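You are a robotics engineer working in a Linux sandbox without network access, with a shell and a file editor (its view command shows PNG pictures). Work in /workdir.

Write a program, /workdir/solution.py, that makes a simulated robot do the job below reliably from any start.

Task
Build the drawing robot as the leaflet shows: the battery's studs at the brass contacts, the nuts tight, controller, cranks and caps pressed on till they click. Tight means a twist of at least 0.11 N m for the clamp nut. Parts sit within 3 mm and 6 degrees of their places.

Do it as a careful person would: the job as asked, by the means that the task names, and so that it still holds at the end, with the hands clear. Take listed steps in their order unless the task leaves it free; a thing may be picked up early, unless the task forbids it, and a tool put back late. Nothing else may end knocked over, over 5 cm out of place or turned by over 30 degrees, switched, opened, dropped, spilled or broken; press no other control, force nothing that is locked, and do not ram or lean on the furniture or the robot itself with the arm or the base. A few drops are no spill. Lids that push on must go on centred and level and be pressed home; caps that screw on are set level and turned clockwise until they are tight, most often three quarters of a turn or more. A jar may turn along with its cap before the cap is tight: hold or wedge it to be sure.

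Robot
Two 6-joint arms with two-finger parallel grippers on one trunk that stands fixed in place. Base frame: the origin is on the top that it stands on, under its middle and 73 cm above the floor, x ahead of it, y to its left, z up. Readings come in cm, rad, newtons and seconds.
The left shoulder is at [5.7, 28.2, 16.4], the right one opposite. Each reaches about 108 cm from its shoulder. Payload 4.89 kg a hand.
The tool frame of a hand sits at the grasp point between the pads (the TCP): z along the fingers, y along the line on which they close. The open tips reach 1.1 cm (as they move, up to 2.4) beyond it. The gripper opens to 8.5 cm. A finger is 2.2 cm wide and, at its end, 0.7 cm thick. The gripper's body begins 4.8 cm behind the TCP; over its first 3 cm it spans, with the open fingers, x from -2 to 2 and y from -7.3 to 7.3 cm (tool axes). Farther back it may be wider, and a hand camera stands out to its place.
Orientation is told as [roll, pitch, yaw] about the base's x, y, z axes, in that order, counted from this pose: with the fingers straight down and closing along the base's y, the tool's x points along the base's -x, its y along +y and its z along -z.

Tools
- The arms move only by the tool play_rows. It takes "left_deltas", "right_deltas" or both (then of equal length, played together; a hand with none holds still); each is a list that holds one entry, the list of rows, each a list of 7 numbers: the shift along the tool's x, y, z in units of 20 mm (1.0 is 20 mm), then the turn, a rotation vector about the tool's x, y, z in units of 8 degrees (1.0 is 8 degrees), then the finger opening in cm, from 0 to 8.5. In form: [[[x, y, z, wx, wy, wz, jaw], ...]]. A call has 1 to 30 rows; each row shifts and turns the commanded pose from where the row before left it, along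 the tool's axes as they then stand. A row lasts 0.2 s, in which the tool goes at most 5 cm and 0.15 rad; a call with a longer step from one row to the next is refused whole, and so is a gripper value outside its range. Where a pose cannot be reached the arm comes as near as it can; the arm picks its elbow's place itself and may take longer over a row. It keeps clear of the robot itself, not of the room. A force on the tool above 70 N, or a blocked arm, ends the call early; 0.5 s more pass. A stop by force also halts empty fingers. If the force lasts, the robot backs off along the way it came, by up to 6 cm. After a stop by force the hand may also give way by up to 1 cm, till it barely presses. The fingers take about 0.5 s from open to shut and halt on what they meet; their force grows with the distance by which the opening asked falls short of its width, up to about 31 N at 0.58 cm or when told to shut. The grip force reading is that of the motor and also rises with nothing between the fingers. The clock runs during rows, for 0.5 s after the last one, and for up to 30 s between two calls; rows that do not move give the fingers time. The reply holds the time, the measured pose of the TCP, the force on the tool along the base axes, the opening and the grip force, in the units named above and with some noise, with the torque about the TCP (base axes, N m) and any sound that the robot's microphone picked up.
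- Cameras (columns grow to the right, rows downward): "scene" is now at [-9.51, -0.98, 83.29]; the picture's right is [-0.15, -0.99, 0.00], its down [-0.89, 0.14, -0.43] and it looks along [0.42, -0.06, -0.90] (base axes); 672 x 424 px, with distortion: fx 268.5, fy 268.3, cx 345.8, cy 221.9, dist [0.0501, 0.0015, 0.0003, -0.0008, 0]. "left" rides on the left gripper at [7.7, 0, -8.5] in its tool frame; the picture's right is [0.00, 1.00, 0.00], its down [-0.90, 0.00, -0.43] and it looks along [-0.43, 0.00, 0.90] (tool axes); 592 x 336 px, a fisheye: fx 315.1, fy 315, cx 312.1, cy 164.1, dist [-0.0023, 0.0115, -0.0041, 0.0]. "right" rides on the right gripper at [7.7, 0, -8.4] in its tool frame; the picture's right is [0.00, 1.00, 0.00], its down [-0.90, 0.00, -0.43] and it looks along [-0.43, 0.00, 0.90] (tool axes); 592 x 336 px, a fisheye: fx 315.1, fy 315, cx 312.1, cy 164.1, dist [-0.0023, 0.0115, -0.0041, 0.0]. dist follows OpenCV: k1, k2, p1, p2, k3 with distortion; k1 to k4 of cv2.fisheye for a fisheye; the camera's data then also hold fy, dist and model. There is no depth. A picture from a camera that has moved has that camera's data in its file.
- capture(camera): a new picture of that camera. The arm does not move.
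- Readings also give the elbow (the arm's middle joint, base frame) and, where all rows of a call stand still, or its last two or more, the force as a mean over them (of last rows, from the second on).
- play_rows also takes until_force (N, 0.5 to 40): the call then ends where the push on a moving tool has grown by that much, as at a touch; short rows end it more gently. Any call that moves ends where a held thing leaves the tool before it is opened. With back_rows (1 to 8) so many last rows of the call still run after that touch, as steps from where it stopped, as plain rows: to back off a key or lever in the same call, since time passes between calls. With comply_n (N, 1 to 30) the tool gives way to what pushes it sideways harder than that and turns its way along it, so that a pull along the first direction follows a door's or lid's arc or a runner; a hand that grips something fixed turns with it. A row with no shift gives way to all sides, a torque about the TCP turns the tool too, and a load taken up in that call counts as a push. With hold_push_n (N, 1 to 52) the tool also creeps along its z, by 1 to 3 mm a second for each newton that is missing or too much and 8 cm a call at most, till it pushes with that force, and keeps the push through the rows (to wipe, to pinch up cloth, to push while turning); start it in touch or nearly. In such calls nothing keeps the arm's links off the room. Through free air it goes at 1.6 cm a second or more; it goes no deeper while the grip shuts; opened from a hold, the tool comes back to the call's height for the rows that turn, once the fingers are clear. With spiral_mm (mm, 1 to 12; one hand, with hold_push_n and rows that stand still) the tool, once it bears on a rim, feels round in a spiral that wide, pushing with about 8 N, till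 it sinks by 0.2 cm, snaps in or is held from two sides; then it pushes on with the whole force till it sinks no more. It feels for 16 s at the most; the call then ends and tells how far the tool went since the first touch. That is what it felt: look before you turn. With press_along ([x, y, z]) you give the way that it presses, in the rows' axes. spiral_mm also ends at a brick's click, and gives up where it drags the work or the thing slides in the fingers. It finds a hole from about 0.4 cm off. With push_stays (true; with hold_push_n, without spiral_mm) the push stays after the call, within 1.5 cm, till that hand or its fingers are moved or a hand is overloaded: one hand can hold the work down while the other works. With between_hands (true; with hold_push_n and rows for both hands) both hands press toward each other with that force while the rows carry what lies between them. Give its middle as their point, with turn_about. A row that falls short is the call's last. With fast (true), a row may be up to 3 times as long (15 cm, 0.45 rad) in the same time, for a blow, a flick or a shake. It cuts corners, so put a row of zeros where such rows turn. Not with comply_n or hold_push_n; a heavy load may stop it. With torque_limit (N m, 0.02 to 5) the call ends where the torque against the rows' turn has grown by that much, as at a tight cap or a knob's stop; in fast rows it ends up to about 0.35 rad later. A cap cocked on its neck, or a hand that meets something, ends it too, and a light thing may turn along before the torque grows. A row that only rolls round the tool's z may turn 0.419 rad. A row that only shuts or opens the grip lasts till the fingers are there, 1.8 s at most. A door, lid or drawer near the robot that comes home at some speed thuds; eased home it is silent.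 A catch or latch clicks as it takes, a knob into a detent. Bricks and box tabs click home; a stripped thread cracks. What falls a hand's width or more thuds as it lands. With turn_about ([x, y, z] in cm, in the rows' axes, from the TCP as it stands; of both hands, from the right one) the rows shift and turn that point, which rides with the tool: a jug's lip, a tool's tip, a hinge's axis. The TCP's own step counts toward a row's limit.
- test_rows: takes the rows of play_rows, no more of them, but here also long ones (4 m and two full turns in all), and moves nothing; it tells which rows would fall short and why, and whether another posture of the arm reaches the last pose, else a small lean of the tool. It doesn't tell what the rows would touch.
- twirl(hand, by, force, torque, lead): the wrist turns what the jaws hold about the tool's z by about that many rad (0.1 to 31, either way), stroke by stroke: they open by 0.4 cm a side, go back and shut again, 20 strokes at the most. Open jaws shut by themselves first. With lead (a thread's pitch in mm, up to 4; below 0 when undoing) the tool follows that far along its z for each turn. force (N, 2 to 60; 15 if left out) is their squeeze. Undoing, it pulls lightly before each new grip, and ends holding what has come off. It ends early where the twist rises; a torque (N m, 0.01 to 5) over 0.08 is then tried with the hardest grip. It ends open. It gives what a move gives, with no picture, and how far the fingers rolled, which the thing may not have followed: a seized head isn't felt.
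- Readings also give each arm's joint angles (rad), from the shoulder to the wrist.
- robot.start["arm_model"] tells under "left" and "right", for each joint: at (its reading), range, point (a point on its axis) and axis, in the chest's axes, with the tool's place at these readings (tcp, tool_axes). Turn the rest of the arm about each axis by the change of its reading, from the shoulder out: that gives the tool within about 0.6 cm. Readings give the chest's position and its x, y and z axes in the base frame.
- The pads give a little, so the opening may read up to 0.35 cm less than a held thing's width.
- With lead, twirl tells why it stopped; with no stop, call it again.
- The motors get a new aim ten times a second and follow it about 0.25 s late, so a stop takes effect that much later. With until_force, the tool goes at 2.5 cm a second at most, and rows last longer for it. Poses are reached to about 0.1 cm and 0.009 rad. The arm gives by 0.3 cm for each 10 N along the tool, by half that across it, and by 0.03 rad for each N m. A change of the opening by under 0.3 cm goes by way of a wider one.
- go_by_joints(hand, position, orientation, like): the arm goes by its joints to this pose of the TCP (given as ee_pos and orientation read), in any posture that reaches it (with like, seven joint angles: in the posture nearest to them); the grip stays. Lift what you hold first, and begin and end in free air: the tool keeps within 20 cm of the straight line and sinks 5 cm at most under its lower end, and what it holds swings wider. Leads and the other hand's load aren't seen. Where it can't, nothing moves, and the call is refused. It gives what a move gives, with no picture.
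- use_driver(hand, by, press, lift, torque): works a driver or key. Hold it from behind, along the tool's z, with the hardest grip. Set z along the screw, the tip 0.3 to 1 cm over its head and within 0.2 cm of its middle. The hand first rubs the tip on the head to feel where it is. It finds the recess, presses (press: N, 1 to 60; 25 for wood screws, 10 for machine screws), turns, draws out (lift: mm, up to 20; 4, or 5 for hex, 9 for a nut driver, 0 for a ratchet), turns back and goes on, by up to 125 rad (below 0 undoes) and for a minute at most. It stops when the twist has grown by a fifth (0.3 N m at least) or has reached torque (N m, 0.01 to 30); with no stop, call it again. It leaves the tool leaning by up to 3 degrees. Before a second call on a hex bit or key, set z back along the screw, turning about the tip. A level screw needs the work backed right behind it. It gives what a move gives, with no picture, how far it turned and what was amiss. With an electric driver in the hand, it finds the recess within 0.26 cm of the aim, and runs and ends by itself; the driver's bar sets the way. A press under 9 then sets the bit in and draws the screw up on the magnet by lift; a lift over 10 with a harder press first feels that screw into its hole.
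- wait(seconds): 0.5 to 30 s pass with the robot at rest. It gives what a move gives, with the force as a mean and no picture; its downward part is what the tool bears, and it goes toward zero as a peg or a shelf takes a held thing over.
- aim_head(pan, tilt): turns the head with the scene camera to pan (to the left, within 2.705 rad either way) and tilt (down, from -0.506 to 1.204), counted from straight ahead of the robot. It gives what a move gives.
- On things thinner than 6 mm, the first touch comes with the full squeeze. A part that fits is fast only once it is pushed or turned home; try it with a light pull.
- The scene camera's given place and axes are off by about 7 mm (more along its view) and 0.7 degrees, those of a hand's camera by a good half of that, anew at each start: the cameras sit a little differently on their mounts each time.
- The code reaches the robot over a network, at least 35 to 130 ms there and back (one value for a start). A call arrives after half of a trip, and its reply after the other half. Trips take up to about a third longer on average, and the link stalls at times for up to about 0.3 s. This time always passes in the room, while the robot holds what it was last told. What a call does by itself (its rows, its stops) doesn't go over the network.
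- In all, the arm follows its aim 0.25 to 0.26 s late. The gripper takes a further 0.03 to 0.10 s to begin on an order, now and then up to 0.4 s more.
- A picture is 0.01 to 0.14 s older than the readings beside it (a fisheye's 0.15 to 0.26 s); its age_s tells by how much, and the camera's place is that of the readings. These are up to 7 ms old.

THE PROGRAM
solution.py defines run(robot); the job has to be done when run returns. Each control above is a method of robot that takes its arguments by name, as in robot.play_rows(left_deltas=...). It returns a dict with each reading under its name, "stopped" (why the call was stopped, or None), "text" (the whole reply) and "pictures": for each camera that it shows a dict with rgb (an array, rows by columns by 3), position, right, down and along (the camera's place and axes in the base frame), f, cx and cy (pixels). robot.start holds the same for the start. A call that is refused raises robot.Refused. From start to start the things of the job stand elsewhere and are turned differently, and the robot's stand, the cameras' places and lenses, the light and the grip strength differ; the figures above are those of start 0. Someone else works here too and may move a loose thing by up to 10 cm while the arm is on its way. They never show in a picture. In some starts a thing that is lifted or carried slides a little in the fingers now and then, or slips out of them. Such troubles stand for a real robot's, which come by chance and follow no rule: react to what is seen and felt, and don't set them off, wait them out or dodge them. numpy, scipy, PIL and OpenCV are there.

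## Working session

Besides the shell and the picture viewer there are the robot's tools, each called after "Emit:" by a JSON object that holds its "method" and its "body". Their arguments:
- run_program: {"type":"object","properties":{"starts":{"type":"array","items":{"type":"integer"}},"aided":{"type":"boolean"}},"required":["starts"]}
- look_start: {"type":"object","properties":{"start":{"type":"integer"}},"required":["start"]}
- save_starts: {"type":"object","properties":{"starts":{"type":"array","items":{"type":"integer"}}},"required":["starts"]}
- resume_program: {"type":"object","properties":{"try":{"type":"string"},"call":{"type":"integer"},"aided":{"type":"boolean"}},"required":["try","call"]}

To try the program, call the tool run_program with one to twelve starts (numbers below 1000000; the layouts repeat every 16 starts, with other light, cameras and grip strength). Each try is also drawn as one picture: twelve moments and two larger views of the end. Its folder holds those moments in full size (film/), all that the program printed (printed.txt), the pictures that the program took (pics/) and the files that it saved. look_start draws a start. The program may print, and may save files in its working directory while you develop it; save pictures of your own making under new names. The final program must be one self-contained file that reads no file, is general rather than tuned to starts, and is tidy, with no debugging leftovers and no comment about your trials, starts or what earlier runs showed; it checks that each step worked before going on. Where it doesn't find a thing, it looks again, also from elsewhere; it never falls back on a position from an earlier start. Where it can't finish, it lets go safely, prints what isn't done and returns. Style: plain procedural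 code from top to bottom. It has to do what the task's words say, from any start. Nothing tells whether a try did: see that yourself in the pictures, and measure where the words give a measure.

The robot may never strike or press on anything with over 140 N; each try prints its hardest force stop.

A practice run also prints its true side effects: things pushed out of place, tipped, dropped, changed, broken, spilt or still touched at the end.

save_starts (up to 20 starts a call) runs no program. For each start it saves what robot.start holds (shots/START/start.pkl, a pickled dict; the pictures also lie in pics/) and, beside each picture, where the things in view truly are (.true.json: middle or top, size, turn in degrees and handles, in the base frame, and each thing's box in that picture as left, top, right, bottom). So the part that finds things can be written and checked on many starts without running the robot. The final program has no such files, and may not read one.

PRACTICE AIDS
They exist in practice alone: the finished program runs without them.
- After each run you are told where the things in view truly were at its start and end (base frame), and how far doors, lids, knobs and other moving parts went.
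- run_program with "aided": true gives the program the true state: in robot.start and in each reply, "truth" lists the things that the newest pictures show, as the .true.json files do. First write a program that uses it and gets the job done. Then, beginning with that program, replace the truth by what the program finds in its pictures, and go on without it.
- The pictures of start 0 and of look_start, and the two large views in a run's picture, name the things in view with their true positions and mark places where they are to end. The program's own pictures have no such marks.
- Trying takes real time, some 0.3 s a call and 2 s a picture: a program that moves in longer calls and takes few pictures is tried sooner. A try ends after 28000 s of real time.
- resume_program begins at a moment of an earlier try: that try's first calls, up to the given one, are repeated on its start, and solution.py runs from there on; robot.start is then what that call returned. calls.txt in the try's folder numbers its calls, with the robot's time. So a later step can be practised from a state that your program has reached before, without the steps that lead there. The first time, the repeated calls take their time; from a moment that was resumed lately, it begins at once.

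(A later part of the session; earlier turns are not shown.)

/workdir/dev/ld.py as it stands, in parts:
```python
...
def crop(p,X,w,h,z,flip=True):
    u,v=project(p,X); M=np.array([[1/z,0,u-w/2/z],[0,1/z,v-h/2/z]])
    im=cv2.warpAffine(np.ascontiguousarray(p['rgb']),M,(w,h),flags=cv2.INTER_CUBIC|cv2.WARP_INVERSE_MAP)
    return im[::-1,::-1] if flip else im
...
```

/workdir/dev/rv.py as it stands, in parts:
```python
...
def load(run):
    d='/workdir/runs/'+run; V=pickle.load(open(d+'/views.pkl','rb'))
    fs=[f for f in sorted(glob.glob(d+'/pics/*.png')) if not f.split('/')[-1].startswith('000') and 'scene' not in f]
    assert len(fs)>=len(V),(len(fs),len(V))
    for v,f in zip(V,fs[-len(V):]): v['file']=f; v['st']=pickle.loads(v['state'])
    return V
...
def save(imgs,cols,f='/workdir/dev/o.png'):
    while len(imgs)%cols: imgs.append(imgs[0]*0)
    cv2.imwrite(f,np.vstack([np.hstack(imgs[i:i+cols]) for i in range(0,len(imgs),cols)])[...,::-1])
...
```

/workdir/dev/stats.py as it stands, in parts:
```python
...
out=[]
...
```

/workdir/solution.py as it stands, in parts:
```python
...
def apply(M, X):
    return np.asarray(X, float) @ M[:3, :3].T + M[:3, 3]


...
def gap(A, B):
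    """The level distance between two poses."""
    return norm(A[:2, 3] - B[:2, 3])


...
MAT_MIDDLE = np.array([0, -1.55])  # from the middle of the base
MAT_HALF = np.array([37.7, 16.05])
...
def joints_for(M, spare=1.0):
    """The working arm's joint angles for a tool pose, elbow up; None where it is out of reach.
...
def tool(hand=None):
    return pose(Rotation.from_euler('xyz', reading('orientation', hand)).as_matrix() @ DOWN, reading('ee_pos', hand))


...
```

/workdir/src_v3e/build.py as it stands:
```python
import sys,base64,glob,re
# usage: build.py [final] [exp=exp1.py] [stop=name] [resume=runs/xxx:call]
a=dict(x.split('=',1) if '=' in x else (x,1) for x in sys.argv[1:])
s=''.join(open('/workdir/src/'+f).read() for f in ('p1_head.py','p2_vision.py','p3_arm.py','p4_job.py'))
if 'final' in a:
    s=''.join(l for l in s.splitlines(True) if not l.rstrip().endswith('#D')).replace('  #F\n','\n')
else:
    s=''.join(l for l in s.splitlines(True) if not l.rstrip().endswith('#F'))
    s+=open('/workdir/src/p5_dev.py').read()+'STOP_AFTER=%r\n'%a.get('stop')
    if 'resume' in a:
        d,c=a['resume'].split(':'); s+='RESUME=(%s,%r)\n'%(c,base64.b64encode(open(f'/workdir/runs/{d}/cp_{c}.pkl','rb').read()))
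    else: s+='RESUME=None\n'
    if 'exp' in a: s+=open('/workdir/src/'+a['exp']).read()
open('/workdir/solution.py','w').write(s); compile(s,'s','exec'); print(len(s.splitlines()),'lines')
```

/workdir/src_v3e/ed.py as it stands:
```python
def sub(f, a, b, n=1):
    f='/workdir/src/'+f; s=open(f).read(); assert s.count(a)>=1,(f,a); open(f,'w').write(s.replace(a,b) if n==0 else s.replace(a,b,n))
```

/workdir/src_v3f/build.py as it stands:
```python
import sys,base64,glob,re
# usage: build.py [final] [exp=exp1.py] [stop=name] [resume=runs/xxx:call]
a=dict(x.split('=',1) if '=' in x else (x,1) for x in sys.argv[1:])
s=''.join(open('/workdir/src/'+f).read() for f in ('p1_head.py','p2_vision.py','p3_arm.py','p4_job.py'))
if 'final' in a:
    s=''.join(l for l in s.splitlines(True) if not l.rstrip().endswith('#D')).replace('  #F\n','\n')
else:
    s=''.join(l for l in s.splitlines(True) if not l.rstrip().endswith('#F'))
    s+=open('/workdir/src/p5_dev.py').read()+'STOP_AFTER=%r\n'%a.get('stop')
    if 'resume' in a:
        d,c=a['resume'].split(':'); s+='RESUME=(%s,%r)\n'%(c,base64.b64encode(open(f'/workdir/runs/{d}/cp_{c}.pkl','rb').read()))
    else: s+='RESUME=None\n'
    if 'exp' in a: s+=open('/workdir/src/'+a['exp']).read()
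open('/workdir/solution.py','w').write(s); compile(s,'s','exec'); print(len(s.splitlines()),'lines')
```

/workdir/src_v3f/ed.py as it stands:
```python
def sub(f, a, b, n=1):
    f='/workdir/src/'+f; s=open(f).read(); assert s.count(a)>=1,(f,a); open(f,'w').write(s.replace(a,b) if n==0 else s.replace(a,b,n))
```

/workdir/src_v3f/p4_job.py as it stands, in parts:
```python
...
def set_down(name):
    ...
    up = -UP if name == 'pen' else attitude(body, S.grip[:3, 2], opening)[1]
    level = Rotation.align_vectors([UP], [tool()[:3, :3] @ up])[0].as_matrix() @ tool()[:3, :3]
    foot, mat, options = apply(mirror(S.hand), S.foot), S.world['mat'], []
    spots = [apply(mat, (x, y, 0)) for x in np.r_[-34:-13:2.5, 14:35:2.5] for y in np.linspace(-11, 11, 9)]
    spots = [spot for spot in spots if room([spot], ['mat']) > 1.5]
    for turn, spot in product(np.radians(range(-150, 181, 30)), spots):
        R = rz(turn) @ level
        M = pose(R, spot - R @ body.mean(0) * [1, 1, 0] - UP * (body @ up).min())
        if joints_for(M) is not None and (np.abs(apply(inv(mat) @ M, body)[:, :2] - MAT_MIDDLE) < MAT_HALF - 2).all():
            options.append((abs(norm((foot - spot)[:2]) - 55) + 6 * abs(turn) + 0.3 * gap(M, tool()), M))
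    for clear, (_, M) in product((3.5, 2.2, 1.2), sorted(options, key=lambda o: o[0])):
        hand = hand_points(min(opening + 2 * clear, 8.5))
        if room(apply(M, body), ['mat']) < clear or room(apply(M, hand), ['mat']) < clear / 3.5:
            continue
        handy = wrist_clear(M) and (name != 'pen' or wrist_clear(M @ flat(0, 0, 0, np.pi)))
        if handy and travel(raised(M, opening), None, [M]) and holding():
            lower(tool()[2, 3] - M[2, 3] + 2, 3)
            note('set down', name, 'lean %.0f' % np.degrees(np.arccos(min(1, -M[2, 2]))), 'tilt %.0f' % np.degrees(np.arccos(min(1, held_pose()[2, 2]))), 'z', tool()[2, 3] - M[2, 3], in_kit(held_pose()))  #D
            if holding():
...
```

View /workdir/dev/o.png

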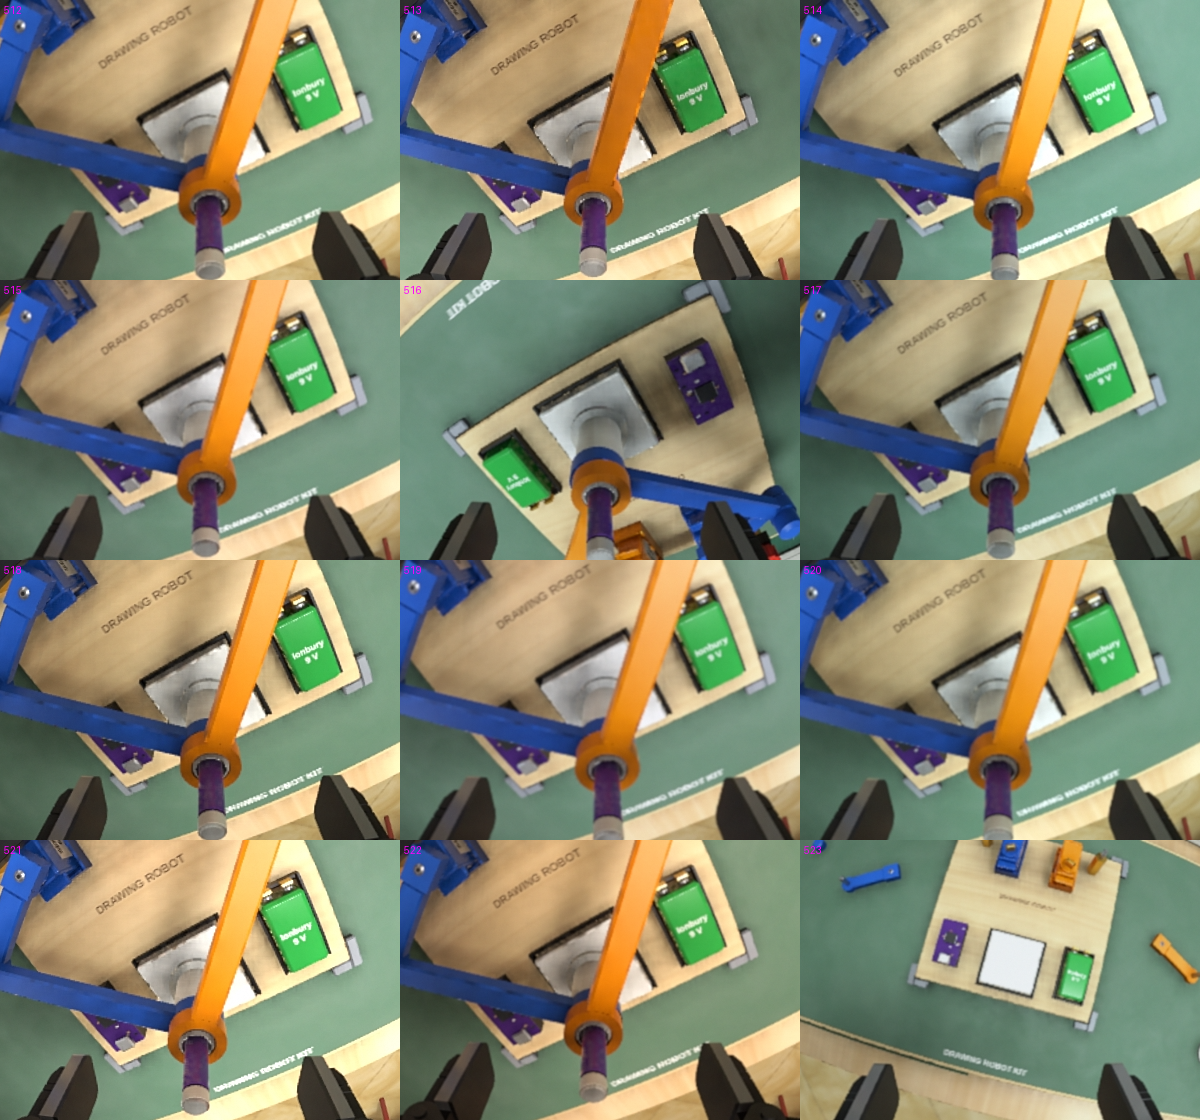

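```bash
cd /workdir/src; PYTHONPATH=. python3 - <<'E'
from ed import sub
sub('p4_job.py','''        if joints_for(M) is not None and (np.abs(apply(inv(mat) @ M, body)[:, :2] - MAT_MIDDLE) < MAT_HALF - 2).all():
            options.append((abs(norm((foot - spot)[:2]) - 55) + 6 * abs(turn) + 0.3 * gap(M, tool()), M))
''','''        to_edge = (MAT_HALF - np.abs(apply(inv(mat) @ M, body)[:, :2] - MAT_MIDDLE)).min()
        if to_edge > 2 and joints_for(M) is not None:
            topple = 3 * max(0, np.ptp(body @ up) + 2 - to_edge)
            options.append((abs(norm((foot - spot)[:2]) - 55) + 6 * abs(turn) + 0.3 * gap(M, tool()) + topple, M))
''')
E
python3 build.py final; cd /workdir; cp solution.py final_v2.py; diff final_v1.py final_v2.py; awk 'length>120' solution.py | wc -l; grep -cE 'note\(|status\(|S\.dbg|#D|#F|open\(|pickle|truth' solution.py
cat > dev/caps.py <<'E'
import sys,glob,json,cv2,numpy as np
from PIL import Image, ImageDraw
runs=sorted(glob.glob(f'/workdir/runs/{sys.argv[1]}_start*'))
o=Image.new('RGB',(300*4,240*((len(runs)+3)//4)))
for i,r in enumerate(runs):
    s=int(r.split('start')[-1])%16
    P=np.array((29.5,1.3,9.3) if s==1 else (43.7,12.9,9.3) if s in (3,7,9,11,13) else (36.65,5.8,9.3))
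    best=None
    for f in sorted(glob.glob(r+'/pics/*.png'))[-6:]:
        p=json.load(open(f[:-4]+'.json')); c=np.array([p['right'],p['down'],p['along']])@(P-p['position'])
        t=np.arctan2(np.hypot(*c[:2]),c[2]); uv=np.array([p['cx'],p['cy']])+p['f']*t*c[:2]/np.hypot(*c[:2])
        m=min(uv[0],592-uv[0],uv[1],250-uv[1])
        if best is None or m>best[0]: best=(m,f,uv)
    _,f,uv=best
    im=Image.open(f).convert('RGB').crop((uv[0]-125,uv[1]-100,uv[0]+125,uv[1]+100)).resize((300,240))
    ImageDraw.Draw(im).text((4,4),r.split('start')[-1]+' '+f.split('/')[-1],fill=(255,0,255)); o.paste(im,(300*(i%4),240*(i//4)))
o.save('/workdir/dev/o.png')
E
python3 dev/caps.py 026
```

```text
1668 lines
213a214,219
> def top_up(name, M):
>     """A part that is the same either way up is taken to lie with its top uppermost."""
>     middle, over = pose(p=middle_of(name)), pose(ry(np.pi) if name == 'battery' else rx(np.pi))
>     return M @ middle @ over @ inv(middle) if name in REVERSIBLE and M[2, 2] < 0 else M
> 
> 
583a590,592
>     if name == 'bar':  # its long sides fit anywhere along it, so its ends are looked for further off too
>         slid = [fit([view], name, fits[0][0] @ flat(x, 0, 0), doubt) for x in (-1, 1)]
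>         return max(fits + slid, key=lambda f: f[1] + 0.04 * (f is fits[0]))
676a686
>             M = top_up(name, M)
1355,1356c1365,1368
<         if joints_for(M) is not None and (np.abs(apply(inv(mat) @ M, body)[:, :2] - MAT_MIDDLE) < MAT_HALF - 2).all():
<             options.append((abs(norm((foot - spot)[:2]) - 55) + 6 * abs(turn) + 0.3 * gap(M, tool()), M))
---
>         to_edge = (MAT_HALF - np.abs(apply(inv(mat) @ M, body)[:, :2] - MAT_MIDDLE)).min()
>         if to_edge > 2 and joints_for(M) is not None:
>             topple = 3 * max(0, np.ptp(body @ up) + 2 - to_edge)
>             options.append((abs(norm((foot - spot)[:2]) - 55) + 6 * abs(turn) + 0.3 * gap(M, tool()) + topple, M))
0
0
```

View /workdir/dev/o.png

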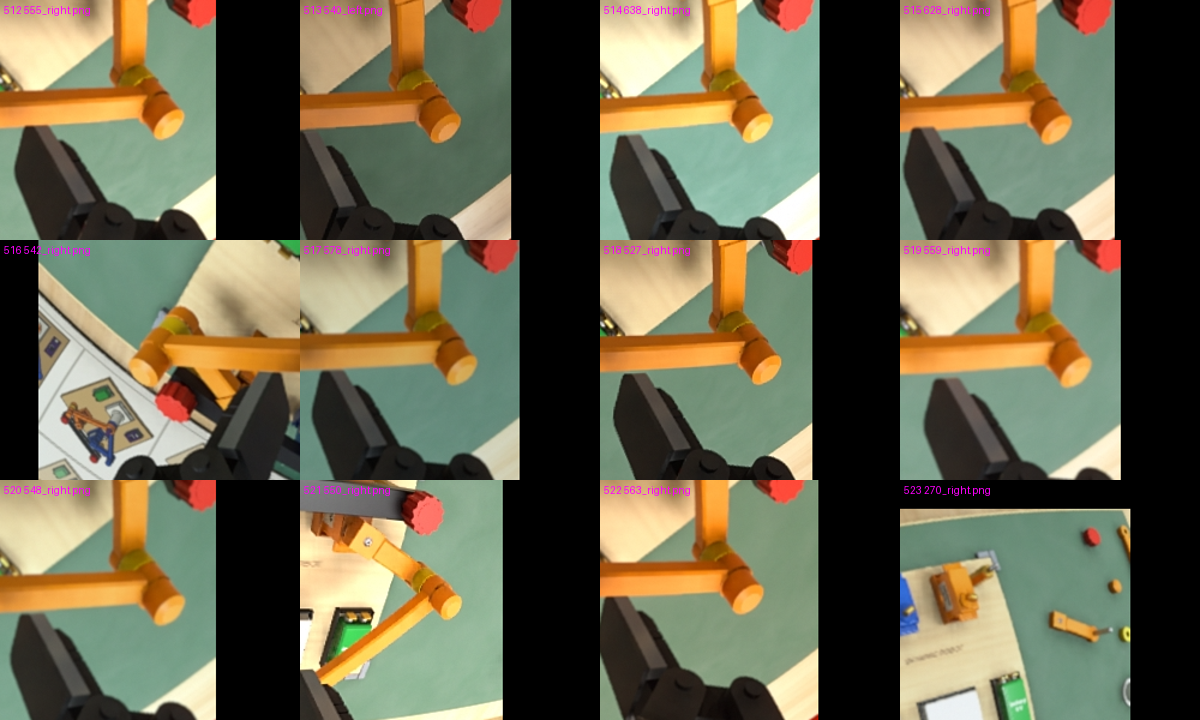

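Emit:
{"method": "run_program", "body": {"starts": [524,525,526,527,528,529,530,531,532,533,534,535]}}

```text
start 524: the program ran to its end; ended at 1138 s after 674 calls; force stops 0; side effects: none; picture: runs/028_start524/film.png
truly, at the start (base frame, cm): blue servo middle [14.8, -7.1, 3.3], turned 45.0 degrees; blue link middle [4.9, -22.6, 1.4], turned -45.0 degrees; orange servo middle [38.2, 16.3, 3.3], turned 45.0 degrees; orange link middle [53.7, 26.2, 1.4], turned -45.0 degrees; servo bar middle [23.0, -31.5, 1.4], turned 45.0 degrees; elbow spacer middle [53.7, 16.3, 1.4], turned 45.0 degrees; drawing tile middle [52.3, 3.5, 1.5], turned 45.0 degrees; pen carriage middle [58.0, 10.6, 3.9], turned 45.0 degrees; plotter pen middle [62.9, 15.6, 5.6], turned 45.0 degrees; block battery middle [17.0, -26.9, 1.8], turned 135.0 degrees; plotter controller middle [27.2, -20.2, 1.7], turned 45.0 degrees; clamp nut middle [6.7, -13.1, 1.6], turned 45.0 degrees; clamp nut middle [44.2, 24.4, 1.6], turned 45.0 degrees; blue crank middle [19.6, -14.4, 2.3], turned 45.0 degrees; orange crank middle [45.5, 11.5, 2.8], turned 45.0 degrees; blue elbow cap middle [10.3, -18.7, 1.6], turned 45.0 degrees
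truly, at the end (base frame, cm): blue servo middle [26.5, 0.4, 4.2], turned 46.0 degrees; blue link middle [31.3, -5.6, 7.3], turned -1.0 degrees; orange servo middle [30.8, 4.7, 4.2], turned 45.0 degrees; orange link middle [36.8, -0.2, 8.3], turned -90.0 degrees; servo bar middle [27.7, 3.3, 5.9], turned 45.0 degrees; elbow spacer middle [36.7, 5.8, 7.2], turned 75.0 degrees; drawing tile middle [36.8, -5.7, 2.4], turned 45.0 degrees; pen carriage middle [36.8, -5.7, 6.0], turned -47.0 degrees; plotter pen middle [36.8, -5.8, 7.7], turned -15.0 degrees; block battery middle [41.2, -0.7, 2.7], turned 45.0 degrees; plotter controller middle [31.8, -10.1, 2.6], turned 45.0 degrees; clamp nut middle [23.4, -1.0, 7.1], turned 44.0 degrees; clamp nut middle [32.1, 7.7, 7.1], turned 28.0 degrees; blue crank middle [26.3, -2.7, 7.2], turned 46.0 degrees; orange crank middle [33.9, 4.9, 7.7], turned 45.0 degrees; blue elbow cap middle [25.3, -5.5, 8.5], turned 61.0 degrees

start 525: the program ran to its end; ended at 847 s after 488 calls; force stops 0; side effects: none; picture: runs/028_start525/film.png
truly, at the start (base frame, cm): blue servo middle [21.9, 0.0, 3.3], turned 45.0 degrees; blue link middle [12.0, -15.5, 1.4], turned -45.0 degrees; orange servo middle [45.3, 23.3, 3.3], turned 45.0 degrees; orange link middle [60.8, 33.3, 1.4], turned -45.0 degrees; servo bar middle [30.1, -24.4, 1.4], turned 45.0 degrees; elbow spacer middle [60.8, 23.3, 1.4], turned 45.0 degrees; drawing tile middle [59.4, 10.6, 1.5], turned 45.0 degrees; pen carriage middle [65.1, 17.7, 3.9], turned 45.0 degrees; plotter pen middle [70.0, 22.6, 5.6], turned 45.0 degrees; block battery middle [24.0, -19.8, 1.8], turned 135.0 degrees; plotter controller middle [34.3, -13.1,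 1.7], turned 45.0 degrees; clamp nut middle [13.8, -6.0, 1.6], turned 45.0 degrees; clamp nut middle [51.3, 31.5, 1.6], turned 45.0 degrees; blue crank middle [26.6, -7.3, 2.3], turned 45.0 degrees; orange crank middle [52.6, 18.6, 2.8], turned 45.0 degrees; blue elbow cap middle [17.3, -11.7, 1.6], turned 45.0 degrees
truly, at the end (base frame, cm): blue servo middle [33.5, 7.4, 4.2], turned 46.0 degrees; blue link middle [38.4, 1.4, 7.3], turned -1.0 degrees; orange servo middle [37.8, 11.7, 4.2], turned 44.0 degrees; orange link middle [43.9, 6.9, 8.3], turned -90.0 degrees; servo bar middle [34.8, 10.4, 5.9], turned 45.0 degrees; elbow spacer middle [43.7, 12.8, 7.2], turned 75.0 degrees; drawing tile middle [43.8, 1.4, 2.4], turned 45.0 degrees; pen carriage middle [44.0, 1.3, 6.0], turned 60.0 degrees; plotter pen middle [44.0, 1.3, 7.7], turned 105.0 degrees; block battery middle [48.2, 6.3, 2.7], turned 45.0 degrees; plotter controller middle [38.9, -3.0, 2.6], turned 45.0 degrees; clamp nut middle [30.5, 6.1, 7.1], turned 33.0 degrees; clamp nut middle [39.1, 14.7, 7.1], turned 32.0 degrees; blue crank middle [33.3, 4.3, 7.2], turned 45.0 degrees; orange crank middle [41.0, 12.0, 7.7], turned 44.0 degrees; blue elbow cap middle [32.4, 1.6, 8.5], turned 18.0 degrees

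start 526: the program ran to its end; ended at 871 s after 508 calls; force stops 0; side effects: none; picture: runs/028_start526/film.png
truly, at the start (base frame, cm): blue servo middle [14.8, -7.1, 3.3], turned 45.0 degrees; blue link middle [4.9, -22.6, 1.4], turned -45.0 degrees; orange servo middle [38.2, 16.3, 3.3], turned 45.0 degrees; orange link middle [53.7, 26.2, 1.4], turned -45.0 degrees; servo bar middle [23.0, -31.5, 1.4], turned 45.0 degrees; elbow spacer middle [53.7, 16.3, 1.4], turned 45.0 degrees; drawing tile middle [52.3, 3.5, 1.5], turned 45.0 degrees; pen carriage middle [58.0, 10.6, 3.9], turned 45.0 degrees; plotter pen middle [62.9, 15.6, 5.6], turned 45.0 degrees; block battery middle [17.0, -26.9, 1.8], turned 135.0 degrees; plotter controller middle [27.2, -20.2, 1.7], turned 45.0 degrees; clamp nut middle [6.7, -13.1, 1.6], turned 45.0 degrees; clamp nut middle [44.2, 24.4, 1.6], turned 45.0 degrees; blue crank middle [19.6, -14.4, 2.3], turned 45.0 degrees; orange crank middle [45.5, 11.5, 2.8], turned 45.0 degrees; blue elbow cap middle [10.3, -18.7, 1.6], turned 45.0 degrees
truly, at the end (base frame, cm): blue servo middle [26.5, 0.4, 4.2], turned 44.0 degrees; blue link middle [31.2, -5.6, 7.3], turned -2.0 degrees; orange servo middle [30.7, 4.7, 4.2], turned 45.0 degrees; orange link middle [36.7, -0.2, 8.3], turned -89.0 degrees; servo bar middle [27.9, 3.4, 5.9], turned 45.0 degrees; elbow spacer middle [36.6, 5.8, 7.3], turned 77.0 degrees; drawing tile middle [36.8, -5.6, 2.4], turned 45.0 degrees; pen carriage middle [36.8, -5.8, 6.0], turned 15.0 degrees; plotter pen middle [36.8, -5.7, 7.7], turned 46.0 degrees; block battery middle [41.2, -0.7, 2.7], turned 45.0 degrees; plotter controller middle [31.9, -10.1,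 2.6], turned 46.0 degrees; clamp nut middle [23.5, -0.9, 7.1], turned 33.0 degrees; clamp nut middle [32.1, 7.7, 7.1], turned 28.0 degrees; blue crank middle [26.2, -2.7, 7.2], turned 44.0 degrees; orange crank middle [33.8, 4.9, 7.7], turned 45.0 degrees; blue elbow cap middle [25.2, -5.4, 8.5], turned 57.0 degrees

start 527: the program ran to its end; ended at 1201 s after 734 calls; force stops 0; side effects: none; picture: runs/028_start527/film.png
truly, at the start (base frame, cm): blue servo middle [14.8, -7.1, 3.3], turned 45.0 degrees; blue link middle [4.9, -22.6, 1.4], turned -45.0 degrees; orange servo middle [38.2, 16.3, 3.3], turned 45.0 degrees; orange link middle [53.7, 26.2, 1.4], turned -45.0 degrees; servo bar middle [23.0, -31.5, 1.4], turned 45.0 degrees; elbow spacer middle [53.7, 16.3, 1.4], turned 45.0 degrees; drawing tile middle [52.3, 3.5, 1.5], turned 45.0 degrees; pen carriage middle [58.0, 10.6, 3.9], turned 45.0 degrees; plotter pen middle [62.9, 15.6, 5.6], turned 45.0 degrees; block battery middle [17.0, -26.9, 1.8], turned 135.0 degrees; plotter controller middle [27.2, -20.2, 1.7], turned 45.0 degrees; clamp nut middle [6.7, -13.1, 1.6], turned 45.0 degrees; clamp nut middle [44.2, 24.4, 1.6], turned 45.0 degrees; blue crank middle [19.6, -14.4, 2.3], turned 45.0 degrees; orange crank middle [45.5, 11.5, 2.8], turned 45.0 degrees; blue elbow cap middle [10.3, -18.7, 1.6], turned 45.0 degrees
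truly, at the end (base frame, cm): blue servo middle [26.5, 0.4, 4.2], turned 45.0 degrees; blue link middle [31.3, -5.7, 7.3], turned -1.0 degrees; orange servo middle [30.8, 4.7, 4.2], turned 44.0 degrees; orange link middle [36.7, -0.2, 8.3], turned -90.0 degrees; servo bar middle [27.8, 3.4, 5.9], turned 45.0 degrees; elbow spacer middle [36.7, 5.7, 7.2], turned 74.0 degrees; drawing tile middle [36.8, -5.7, 2.4], turned 45.0 degrees; pen carriage middle [36.8, -5.8, 6.0], turned 14.0 degrees; plotter pen middle [36.8, -5.8, 7.7], turned 13.0 degrees; block battery middle [41.3, -0.7, 2.7], turned 45.0 degrees; plotter controller middle [31.9, -10.1, 2.6], turned 45.0 degrees; clamp nut middle [23.5, -0.9, 7.1], turned 27.0 degrees; clamp nut middle [32.1, 7.7, 7.1], turned 31.0 degrees; blue crank middle [26.3, -2.8, 7.2], turned 45.0 degrees; orange crank middle [33.9, 4.9, 7.7], turned 44.0 degrees; blue elbow cap middle [25.3, -5.6, 8.5], turned 60.0 degrees

start 528: the program ran to its end; ended at 848 s after 482 calls; force stops 0; side effects: none; picture: runs/028_start528/film.png
truly, at the start (base frame, cm): blue servo middle [14.8, -7.1, 3.3], turned 45.0 degrees; blue link middle [4.9, -22.6, 1.4], turned -45.0 degrees; orange servo middle [38.2, 16.3, 3.3], turned 45.0 degrees; orange link middle [53.7, 26.2, 1.4], turned -45.0 degrees; servo bar middle [23.0, -31.5, 1.4], turned 45.0 degrees; elbow spacer middle [53.7, 16.3, 1.4], turned 45.0 degrees; drawing tile middle [52.3, 3.5, 1.5], turned 45.0 degrees; pen carriage middle [58.0, 10.6, 3.9], turned 45.0 degrees; plotter pen middle [62.9, 15.6, 5.6], turned 45.0 degrees; block battery middle [17.0, -26.9, 1.8], turned 135.0 degrees; plotter controller middle [27.2, -20.2, 1.7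], turned 45.0 degrees; clamp nut middle [6.7, -13.1, 1.6], turned 45.0 degrees; clamp nut middle [44.2, 24.4, 1.6], turned 45.0 degrees; blue crank middle [19.6, -14.4, 2.3], turned 45.0 degrees; orange crank middle [45.5, 11.5, 2.8], turned 45.0 degrees; blue elbow cap middle [10.3, -18.7, 1.6], turned 45.0 degrees
truly, at the end (base frame, cm): blue servo middle [26.5, 0.4, 4.2], turned 45.0 degrees; blue link middle [31.3, -5.6, 7.3], turned -1.0 degrees; orange servo middle [30.8, 4.7, 4.2], turned 45.0 degrees; orange link middle [36.8, -0.1, 8.3], turned -89.0 degrees; servo bar middle [27.7, 3.3, 5.9], turned 45.0 degrees; elbow spacer middle [36.7, 5.9, 7.2], turned 61.0 degrees; drawing tile middle [36.8, -5.6, 2.4], turned 45.0 degrees; pen carriage middle [36.9, -5.7, 6.0], turned 90.0 degrees; plotter pen middle [36.9, -5.7, 7.7], turned -16.0 degrees; block battery middle [41.2, -0.7, 2.7], turned 45.0 degrees; plotter controller middle [31.9, -10.1, 2.6], turned 45.0 degrees; clamp nut middle [23.5, -0.9, 7.1], turned 28.0 degrees; clamp nut middle [32.1, 7.7, 7.1], turned 26.0 degrees; blue crank middle [26.3, -2.7, 7.2], turned 46.0 degrees; orange crank middle [33.9, 4.9, 7.7], turned 45.0 degrees; blue elbow cap middle [25.4, -5.5, 8.5], turned 42.0 degrees

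start 529: the program ran to its end; ended at 1299 s after 777 calls; force stops 0; side effects: none; picture: runs/028_start529/film.png
truly, at the start (base frame, cm): blue servo middle [42.4, -20.5, 3.3], turned 135.0 degrees; blue link middle [58.0, -30.4, 1.4], turned 45.0 degrees; orange servo middle [19.1, 2.8, 3.3], turned 135.0 degrees; orange link middle [9.2, 18.4, 1.4], turned 45.0 degrees; servo bar middle [66.8, -12.4, 1.4], turned 135.0 degrees; elbow spacer middle [19.1, 18.4, 1.4], turned 135.0 degrees; drawing tile middle [31.8, 17.0, 1.5], turned 135.0 degrees; pen carriage middle [24.7, 22.6, 3.9], turned 135.0 degrees; plotter pen middle [19.8, 27.6, 5.6], turned 135.0 degrees; block battery middle [62.2, -18.4, 1.8], turned -135.0 degrees; plotter controller middle [55.5, -8.1, 1.7], turned 135.0 degrees; clamp nut middle [48.4, -28.6, 1.6], turned 135.0 degrees; clamp nut middle [11.0, 8.8, 1.6], turned 135.0 degrees; blue crank middle [49.8, -15.8, 2.3], turned 135.0 degrees; orange crank middle [23.8, 10.2, 2.8], turned 135.0 degrees; blue elbow cap middle [54.1, -25.1, 1.6], turned 135.0 degrees
truly, at the end (base frame, cm): blue servo middle [34.9, -8.9, 4.2], turned 135.0 degrees; blue link middle [40.9, -4.1, 7.3], turned 89.0 degrees; orange servo middle [30.7, -4.6, 4.2], turned 135.0 degrees; orange link middle [35.5, 1.4, 8.3], turned 1.0 degrees; servo bar middle [31.9, -7.6, 5.9], turned 135.0 degrees; elbow spacer middle [29.5, 1.3, 7.3], turned 72.0 degrees; drawing tile middle [41.0, 1.5, 2.4], turned -135.0 degrees; pen carriage middle [41.0, 1.5, 6.0], turned 103.0 degrees; plotter pen middle [41.0, 1.5, 7.7], turned 71.0 degrees; block battery middle [36.0, 5.8, 2.7], turned 135.0 degrees; plotter controller middle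 [45.4, -3.5, 2.6], turned 134.0 degrees; clamp nut middle [36.3, -11.9, 7.1], turned 98.0 degrees; clamp nut middle [27.7, -3.3, 7.1], turned 38.0 degrees; blue crank middle [38.0, -9.1, 7.2], turned 135.0 degrees; orange crank middle [30.4, -1.5, 7.7], turned 135.0 degrees; blue elbow cap middle [40.8, -10.1, 8.5], turned 100.0 degrees

start 530: the program ran to its end; ended at 915 s after 505 calls; force stops 0; side effects: none; picture: runs/028_start530/film.png
truly, at the start (base frame, cm): blue servo middle [14.8, -7.1, 3.3], turned 45.0 degrees; blue link middle [4.9, -22.6, 1.4], turned -45.0 degrees; orange servo middle [38.2, 16.3, 3.3], turned 45.0 degrees; orange link middle [53.7, 26.2, 1.4], turned -45.0 degrees; servo bar middle [23.0, -31.5, 1.4], turned 45.0 degrees; elbow spacer middle [53.7, 16.3, 1.4], turned 45.0 degrees; drawing tile middle [52.3, 3.5, 1.5], turned 45.0 degrees; pen carriage middle [58.0, 10.6, 3.9], turned 45.0 degrees; plotter pen middle [62.9, 15.6, 5.6], turned 45.0 degrees; block battery middle [17.0, -26.9, 1.8], turned 135.0 degrees; plotter controller middle [27.2, -20.2, 1.7], turned 45.0 degrees; clamp nut middle [6.7, -13.1, 1.6], turned 45.0 degrees; clamp nut middle [44.2, 24.4, 1.6], turned 45.0 degrees; blue crank middle [19.6, -14.4, 2.3], turned 45.0 degrees; orange crank middle [45.5, 11.5, 2.8], turned 45.0 degrees; blue elbow cap middle [10.3, -18.7, 1.6], turned 45.0 degrees
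truly, at the end (base frame, cm): blue servo middle [26.4, 0.3, 4.2], turned 45.0 degrees; blue link middle [31.3, -5.7, 7.3], turned 0.0 degrees; orange servo middle [30.7, 4.6, 4.2], turned 45.0 degrees; orange link middle [36.7, -0.2, 8.3], turned -90.0 degrees; servo bar middle [27.7, 3.4, 5.9], turned -135.0 degrees; elbow spacer middle [36.6, 5.8, 7.2], turned 75.0 degrees; drawing tile middle [36.7, -5.7, 2.4], turned 45.0 degrees; pen carriage middle [36.9, -5.7, 6.0], turned 30.0 degrees; plotter pen middle [36.8, -5.8, 7.7], turned 15.0 degrees; block battery middle [41.1, -0.8, 2.7], turned 45.0 degrees; plotter controller middle [31.8, -10.1, 2.6], turned 45.0 degrees; clamp nut middle [23.4, -1.0, 7.1], turned 32.0 degrees; clamp nut middle [32.0, 7.6, 7.1], turned 32.0 degrees; blue crank middle [26.2, -2.8, 7.2], turned 45.0 degrees; orange crank middle [33.9, 4.9, 7.7], turned 44.0 degrees; blue elbow cap middle [25.2, -5.6, 8.5], turned 15.0 degrees

start 531: the program ran to its end; ended at 904 s after 533 calls; force stops 0; side effects: none; picture: runs/028_start531/film.png
truly, at the start (base frame, cm): blue servo middle [21.9, 0.0, 3.3], turned 45.0 degrees; blue link middle [12.0, -15.5, 1.4], turned -45.0 degrees; orange servo middle [45.3, 23.3, 3.3], turned 45.0 degrees; orange link middle [60.8, 33.3, 1.4], turned -45.0 degrees; servo bar middle [30.1, -24.4, 1.4], turned 45.0 degrees; elbow spacer middle [60.8, 23.3, 1.4], turned 45.0 degrees; drawing tile middle [59.4, 10.6, 1.5], turned 45.0 degrees; pen carriage middle [65.1, 17.7, 3.9], turned 45.0 degrees; plotter pen middle [70.0, 22.6, 5.6], turned 45.0 degrees; block battery middle [24.0, -19.8, 1.8], turned 135.0 degrees; plotter controller middle [34.3, -13.1, 1.7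], turned 45.0 degrees; clamp nut middle [13.8, -6.0, 1.6], turned 45.0 degrees; clamp nut middle [51.3, 31.5, 1.6], turned 45.0 degrees; blue crank middle [26.6, -7.3, 2.3], turned 45.0 degrees; orange crank middle [52.6, 18.6, 2.8], turned 45.0 degrees; blue elbow cap middle [17.3, -11.7, 1.6], turned 45.0 degrees
truly, at the end (base frame, cm): blue servo middle [33.6, 7.5, 4.2], turned 46.0 degrees; blue link middle [38.4, 1.5, 7.3], turned -1.0 degrees; orange servo middle [37.8, 11.8, 4.2], turned 45.0 degrees; orange link middle [43.9, 6.9, 8.3], turned -89.0 degrees; servo bar middle [34.8, 10.5, 5.9], turned 45.0 degrees; elbow spacer middle [43.7, 12.9, 7.2], turned 76.0 degrees; drawing tile middle [43.9, 1.4, 2.4], turned 45.0 degrees; pen carriage middle [44.0, 1.3, 6.0], turned 0.0 degrees; plotter pen middle [44.0, 1.3, 7.7], turned 105.0 degrees; block battery middle [48.2, 6.3, 2.7], turned 45.0 degrees; plotter controller middle [38.9, -3.0, 2.6], turned 45.0 degrees; clamp nut middle [30.5, 6.1, 7.1], turned 33.0 degrees; clamp nut middle [39.2, 14.7, 7.1], turned 32.0 degrees; blue crank middle [33.3, 4.4, 7.2], turned 45.0 degrees; orange crank middle [41.0, 12.0, 7.7], turned 44.0 degrees; blue elbow cap middle [32.4, 1.6, 8.5], turned 76.0 degrees

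start 532: the program ran to its end; ended at 884 s after 510 calls; force stops 0; side effects: none; picture: runs/028_start532/film.png
truly, at the start (base frame, cm): blue servo middle [14.8, -7.1, 3.3], turned 45.0 degrees; blue link middle [4.9, -22.6, 1.4], turned -45.0 degrees; orange servo middle [38.2, 16.3, 3.3], turned 45.0 degrees; orange link middle [53.7, 26.2, 1.4], turned -45.0 degrees; servo bar middle [23.0, -31.5, 1.4], turned 45.0 degrees; elbow spacer middle [53.7, 16.3, 1.4], turned 45.0 degrees; drawing tile middle [52.3, 3.5, 1.5], turned 45.0 degrees; pen carriage middle [58.0, 10.6, 3.9], turned 45.0 degrees; plotter pen middle [62.9, 15.6, 5.6], turned 45.0 degrees; block battery middle [17.0, -26.9, 1.8], turned 135.0 degrees; plotter controller middle [27.2, -20.2, 1.7], turned 45.0 degrees; clamp nut middle [6.7, -13.1, 1.6], turned 45.0 degrees; clamp nut middle [44.2, 24.4, 1.6], turned 45.0 degrees; blue crank middle [19.6, -14.4, 2.3], turned 45.0 degrees; orange crank middle [45.5, 11.5, 2.8], turned 45.0 degrees; blue elbow cap middle [10.3, -18.7, 1.6], turned 45.0 degrees
truly, at the end (base frame, cm): blue servo middle [26.5, 0.4, 4.2], turned 46.0 degrees; blue link middle [31.3, -5.6, 7.3], turned -1.0 degrees; orange servo middle [30.8, 4.7, 4.2], turned 45.0 degrees; orange link middle [36.8, -0.1, 8.3], turned -89.0 degrees; servo bar middle [27.8, 3.4, 5.9], turned 45.0 degrees; elbow spacer middle [36.7, 5.8, 7.2], turned 75.0 degrees; drawing tile middle [36.8, -5.7, 2.4], turned -45.0 degrees; pen carriage middle [36.9, -5.7, 6.0], turned 1.0 degrees; plotter pen middle [36.9, -5.7, 7.7], turned 105.0 degrees; block battery middle [41.1, -0.7, 2.7], turned 45.0 degrees; plotter controller middle [31.8, -10.1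, 2.6], turned 45.0 degrees; clamp nut middle [23.4, -1.0, 7.1], turned 28.0 degrees; clamp nut middle [32.1, 7.6, 7.1], turned 5.0 degrees; blue crank middle [26.3, -2.8, 7.2], turned 46.0 degrees; orange crank middle [33.9, 4.9, 7.7], turned 44.0 degrees; blue elbow cap middle [25.4, -5.5, 8.5], turned 60.0 degrees

start 533: the program ran to its end; ended at 1021 s after 602 calls; force stops 0; side effects: none; picture: runs/028_start533/film.png
truly, at the start (base frame, cm): blue servo middle [14.8, -7.1, 3.3], turned 45.0 degrees; blue link middle [4.9, -22.6, 1.4], turned -45.0 degrees; orange servo middle [38.2, 16.3, 3.3], turned 45.0 degrees; orange link middle [53.7, 26.2, 1.4], turned -45.0 degrees; servo bar middle [23.0, -31.5, 1.4], turned 45.0 degrees; elbow spacer middle [53.7, 16.3, 1.4], turned 45.0 degrees; drawing tile middle [52.3, 3.5, 1.5], turned 45.0 degrees; pen carriage middle [58.0, 10.6, 3.9], turned 45.0 degrees; plotter pen middle [62.9, 15.6, 5.6], turned 45.0 degrees; block battery middle [17.0, -26.9, 1.8], turned 135.0 degrees; plotter controller middle [27.2, -20.2, 1.7], turned 45.0 degrees; clamp nut middle [6.7, -13.1, 1.6], turned 45.0 degrees; clamp nut middle [44.2, 24.4, 1.6], turned 45.0 degrees; blue crank middle [19.6, -14.4, 2.3], turned 45.0 degrees; orange crank middle [45.5, 11.5, 2.8], turned 45.0 degrees; blue elbow cap middle [10.3, -18.7, 1.6], turned 45.0 degrees
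truly, at the end (base frame, cm): blue servo middle [26.5, 0.4, 4.2], turned 46.0 degrees; blue link middle [31.4, -5.7, 7.3], turned -1.0 degrees; orange servo middle [30.7, 4.7, 4.2], turned 44.0 degrees; orange link middle [36.8, -0.2, 8.3], turned -89.0 degrees; servo bar middle [27.7, 3.4, 5.9], turned 45.0 degrees; elbow spacer middle [36.7, 5.8, 7.2], turned 42.0 degrees; drawing tile middle [36.8, -5.7, 2.4], turned 45.0 degrees; pen carriage middle [36.8, -5.8, 6.0], turned 0.0 degrees; plotter pen middle [36.8, -5.7, 7.7], turned 15.0 degrees; block battery middle [41.2, -0.7, 2.7], turned 45.0 degrees; plotter controller middle [31.9, -10.1, 2.6], turned 45.0 degrees; clamp nut middle [23.5, -1.0, 7.1], turned 28.0 degrees; clamp nut middle [32.1, 7.7, 7.1], turned 30.0 degrees; blue crank middle [26.3, -2.8, 7.2], turned 46.0 degrees; orange crank middle [33.9, 4.9, 7.7], turned 44.0 degrees; blue elbow cap middle [25.4, -5.5, 8.5], turned 60.0 degrees

start 534: the program ran to its end; ended at 902 s after 498 calls; force stops 0; side effects: none; picture: runs/028_start534/film.png
truly, at the start (base frame, cm): blue servo middle [14.8, -7.1, 3.3], turned 45.0 degrees; blue link middle [4.9, -22.6, 1.4], turned -45.0 degrees; orange servo middle [38.2, 16.3, 3.3], turned 45.0 degrees; orange link middle [53.7, 26.2, 1.4], turned -45.0 degrees; servo bar middle [23.0, -31.5, 1.4], turned 45.0 degrees; elbow spacer middle [53.7, 16.3, 1.4], turned 45.0 degrees; drawing tile middle [52.3, 3.5, 1.5], turned 45.0 degrees; pen carriage middle [58.0, 10.6, 3.9], turned 45.0 degrees; plotter pen middle [62.9, 15.6, 5.6], turned 45.0 degrees; block battery middle [17.0, -26.9, 1.8], turned 135.0 degrees; plotter controller middle [27.2, -20.2, 1.7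], turned 45.0 degrees; clamp nut middle [6.7, -13.1, 1.6], turned 45.0 degrees; clamp nut middle [44.2, 24.4, 1.6], turned 45.0 degrees; blue crank middle [19.6, -14.4, 2.3], turned 45.0 degrees; orange crank middle [45.5, 11.5, 2.8], turned 45.0 degrees; blue elbow cap middle [10.3, -18.7, 1.6], turned 45.0 degrees
truly, at the end (base frame, cm): blue servo middle [26.4, 0.4, 4.2], turned 45.0 degrees; blue link middle [31.2, -5.6, 7.3], turned -1.0 degrees; orange servo middle [30.8, 4.6, 4.2], turned 44.0 degrees; orange link middle [36.7, -0.2, 8.3], turned -90.0 degrees; servo bar middle [27.6, 3.4, 5.9], turned 45.0 degrees; elbow spacer middle [36.7, 5.8, 7.2], turned 75.0 degrees; drawing tile middle [36.8, -5.7, 2.4], turned 45.0 degrees; pen carriage middle [36.8, -5.8, 6.0], turned 16.0 degrees; plotter pen middle [36.7, -5.8, 7.7], turned 112.0 degrees; block battery middle [41.1, -0.7, 2.7], turned 45.0 degrees; plotter controller middle [31.8, -10.1, 2.6], turned 46.0 degrees; clamp nut middle [23.4, -1.0, 7.1], turned 31.0 degrees; clamp nut middle [32.0, 7.7, 7.1], turned 27.0 degrees; blue crank middle [26.2, -2.7, 7.2], turned 45.0 degrees; orange crank middle [33.9, 4.9, 7.7], turned 44.0 degrees; blue elbow cap middle [25.2, -5.5, 8.5], turned 61.0 degrees

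start 535: the program ran to its end; ended at 1012 s after 558 calls; force stops 0; side effects: none; picture: runs/028_start535/film.png
truly, at the start (base frame, cm): blue servo middle [21.9, 0.0, 3.3], turned 45.0 degrees; blue link middle [12.0, -15.5, 1.4], turned -45.0 degrees; orange servo middle [45.3, 23.3, 3.3], turned 45.0 degrees; orange link middle [60.8, 33.3, 1.4], turned -45.0 degrees; servo bar middle [30.1, -24.4, 1.4], turned 45.0 degrees; elbow spacer middle [60.8, 23.3, 1.4], turned 45.0 degrees; drawing tile middle [59.4, 10.6, 1.5], turned 45.0 degrees; pen carriage middle [65.1, 17.7, 3.9], turned 45.0 degrees; plotter pen middle [70.0, 22.6, 5.6], turned 45.0 degrees; block battery middle [24.0, -19.8, 1.8], turned 135.0 degrees; plotter controller middle [34.3, -13.1, 1.7], turned 45.0 degrees; clamp nut middle [13.8, -6.0, 1.6], turned 45.0 degrees; clamp nut middle [51.3, 31.5, 1.6], turned 45.0 degrees; blue crank middle [26.6, -7.3, 2.3], turned 45.0 degrees; orange crank middle [52.6, 18.6, 2.8], turned 45.0 degrees; blue elbow cap middle [17.3, -11.7, 1.6], turned 45.0 degrees
truly, at the end (base frame, cm): blue servo middle [33.5, 7.4, 4.2], turned 46.0 degrees; blue link middle [38.4, 1.4, 7.3], turned -1.0 degrees; orange servo middle [37.8, 11.7, 4.2], turned 44.0 degrees; orange link middle [43.8, 6.9, 8.3], turned -89.0 degrees; servo bar middle [34.8, 10.5, 5.9], turned 45.0 degrees; elbow spacer middle [43.7, 12.9, 7.2], turned 60.0 degrees; drawing tile middle [43.8, 1.4, 2.4], turned 45.0 degrees; pen carriage middle [44.0, 1.3, 6.0], turned 92.0 degrees; plotter pen middle [44.0, 1.3, 7.7], turned 105.0 degrees; block battery middle [48.2, 6.3, 2.7], turned 45.0 degrees; plotter controller middle [38.9, -3.0, 2.6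], turned 45.0 degrees; clamp nut middle [30.5, 6.1, 7.1], turned 33.0 degrees; clamp nut middle [39.1, 14.7, 7.1], turned 28.0 degrees; blue crank middle [33.3, 4.3, 7.2], turned 45.0 degrees; orange crank middle [40.9, 12.0, 7.7], turned 45.0 degrees; blue elbow cap middle [32.4, 1.6, 8.5], turned 76.0 degrees
```

```bash
cd /workdir; python3 dev/caps.py 028; wc -c runs/028_start*/printed.txt | tail -1; cmp solution.py runs/028_start535/solution.py && echo same
python3 - <<'E'
import glob,json,numpy as np
# overview pictures (camera high, looking straight down) after the opening survey mark a part being looked for again
for r in sorted(glob.glob('/workdir/runs/028_start*')):
    fs=sorted(glob.glob(r+'/pics/*.json')); out=[]
    for k,f in enumerate(fs):
        p=json.load(open(f)); n=int(f.split('/')[-1][:3])
        if n>45 and p['position'][2]>26.5: out.append(n)
    tw=sum('twirl' in l for l in open(r+'/calls.txt'))
    print(r[-3:],len(fs),'pics, twirls',tw,'overviews',out)
E
```

```text
0 total
same
524 167 pics, twirls 6 overviews [47, 119, 434, 436, 446, 477, 498, 531, 633]
525 119 pics, twirls 6 overviews [389, 444, 469]
526 126 pics, twirls 5 overviews [47, 443, 467]
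527 168 pics, twirls 5 overviews [47, 181, 209, 494, 522, 545, 570, 592, 616, 641, 662, 685, 707]
528 117 pics, twirls 4 overviews [422]
529 173 pics, twirls 6 overviews [47, 59, 121, 149, 222, 244, 261, 282, 308, 624, 680]
530 124 pics, twirls 6 overviews [176, 465, 513]
531 133 pics, twirls 6 overviews [132, 209, 450, 488, 516]
532 123 pics, twirls 5 overviews [48, 469]
533 129 pics, twirls 5 overviews [189, 346, 535, 561]
534 118 pics, twirls 5 overviews [452]
535 139 pics, twirls 6 overviews [194, 207, 232, 457, 518, 545]
```

View /workdir/dev/o.png

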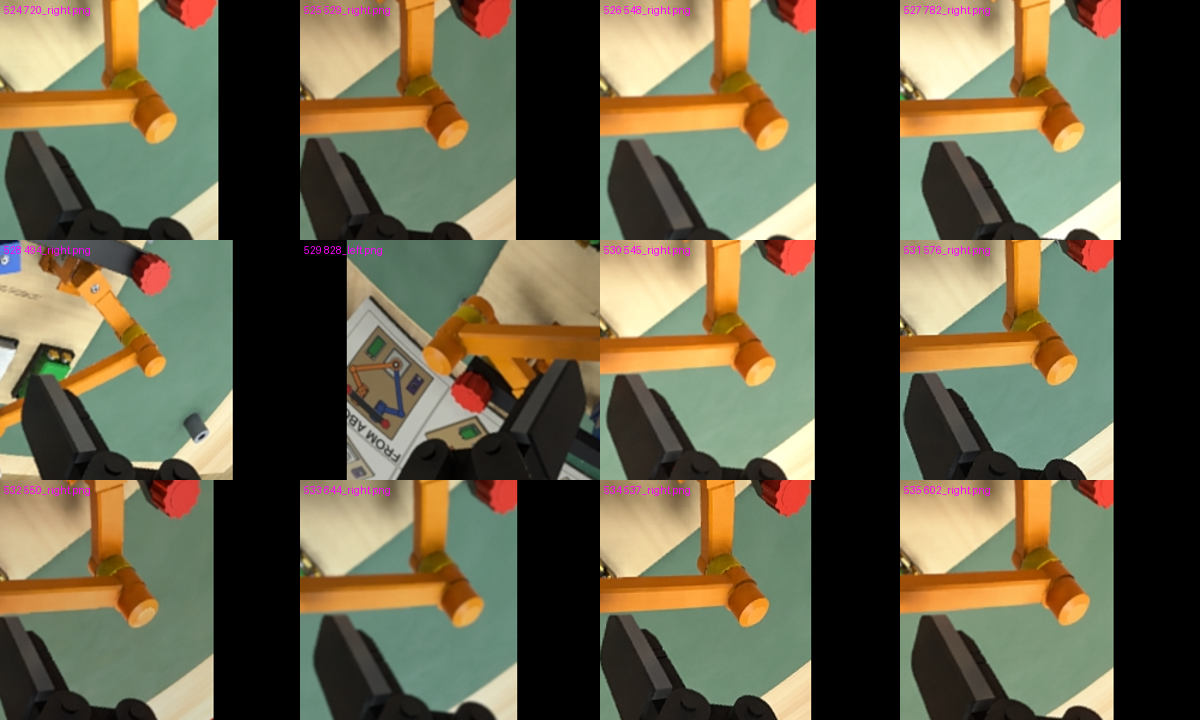

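```bash
cd /workdir; python3 - <<'E'
import glob,json,numpy as np
from PIL import Image, ImageDraw
items=[]
for r in sorted(glob.glob('/workdir/runs/028_start*')):
    for f in sorted(glob.glob(r+'/pics/*.json')):
        p=json.load(open(f)); n=int(f.split('/')[-1][:3])
        if n>50 and p['position'][2]>26.5 and p['along'][2]<-0.96: items.append((r[-3:],n,p['position'][2],f[:-5]+'.png'))
print([(a,b,round(c,1)) for a,b,c,_ in items])
C=5; W,H=280,200
o=Image.new('RGB',(W*C,H*((len(items)+C-1)//C)))
for i,(s,n,z,f) in enumerate(items):
    im=Image.open(f).convert('RGB').crop((312-140,164-110,312+140,164+90))
    ImageDraw.Draw(im).text((4,4),f'{s} #{n} z{z:.1f}',fill=(255,0,255)); o.paste(im,(W*(i%C),H*(i//C)))
o.save('dev/o.png')
E
```

```text
[('524', 119, 34.4), ('524', 434, 34.3), ('524', 436, 34.3), ('524', 446, 39.1), ('524', 477, 33.9), ('524', 498, 34.0), ('524', 531, 36.7), ('525', 389, 34.4), ('526', 467, 34.5), ('527', 181, 36.0), ('527', 209, 36.6), ('527', 522, 35.9), ('527', 545, 35.7), ('527', 570, 34.7), ('527', 616, 42.5), ('527', 641, 34.8), ('527', 662, 36.2), ('527', 685, 35.0), ('529', 59, 34.2), ('529', 121, 35.7), ('529', 149, 34.5), ('529', 222, 35.9), ('529', 244, 34.6), ('529', 261, 34.6), ('529', 282, 34.9), ('529', 308, 35.9), ('529', 624, 36.0), ('529', 680, 34.0), ('530', 176, 34.3), ('531', 132, 36.0), ('531', 209, 36.0), ('531', 450, 34.4), ('533', 189, 34.5), ('533', 346, 34.5), ('535', 194, 38.2), ('535', 207, 38.9), ('535', 232, 34.9), ('535', 457, 34.5)]
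```

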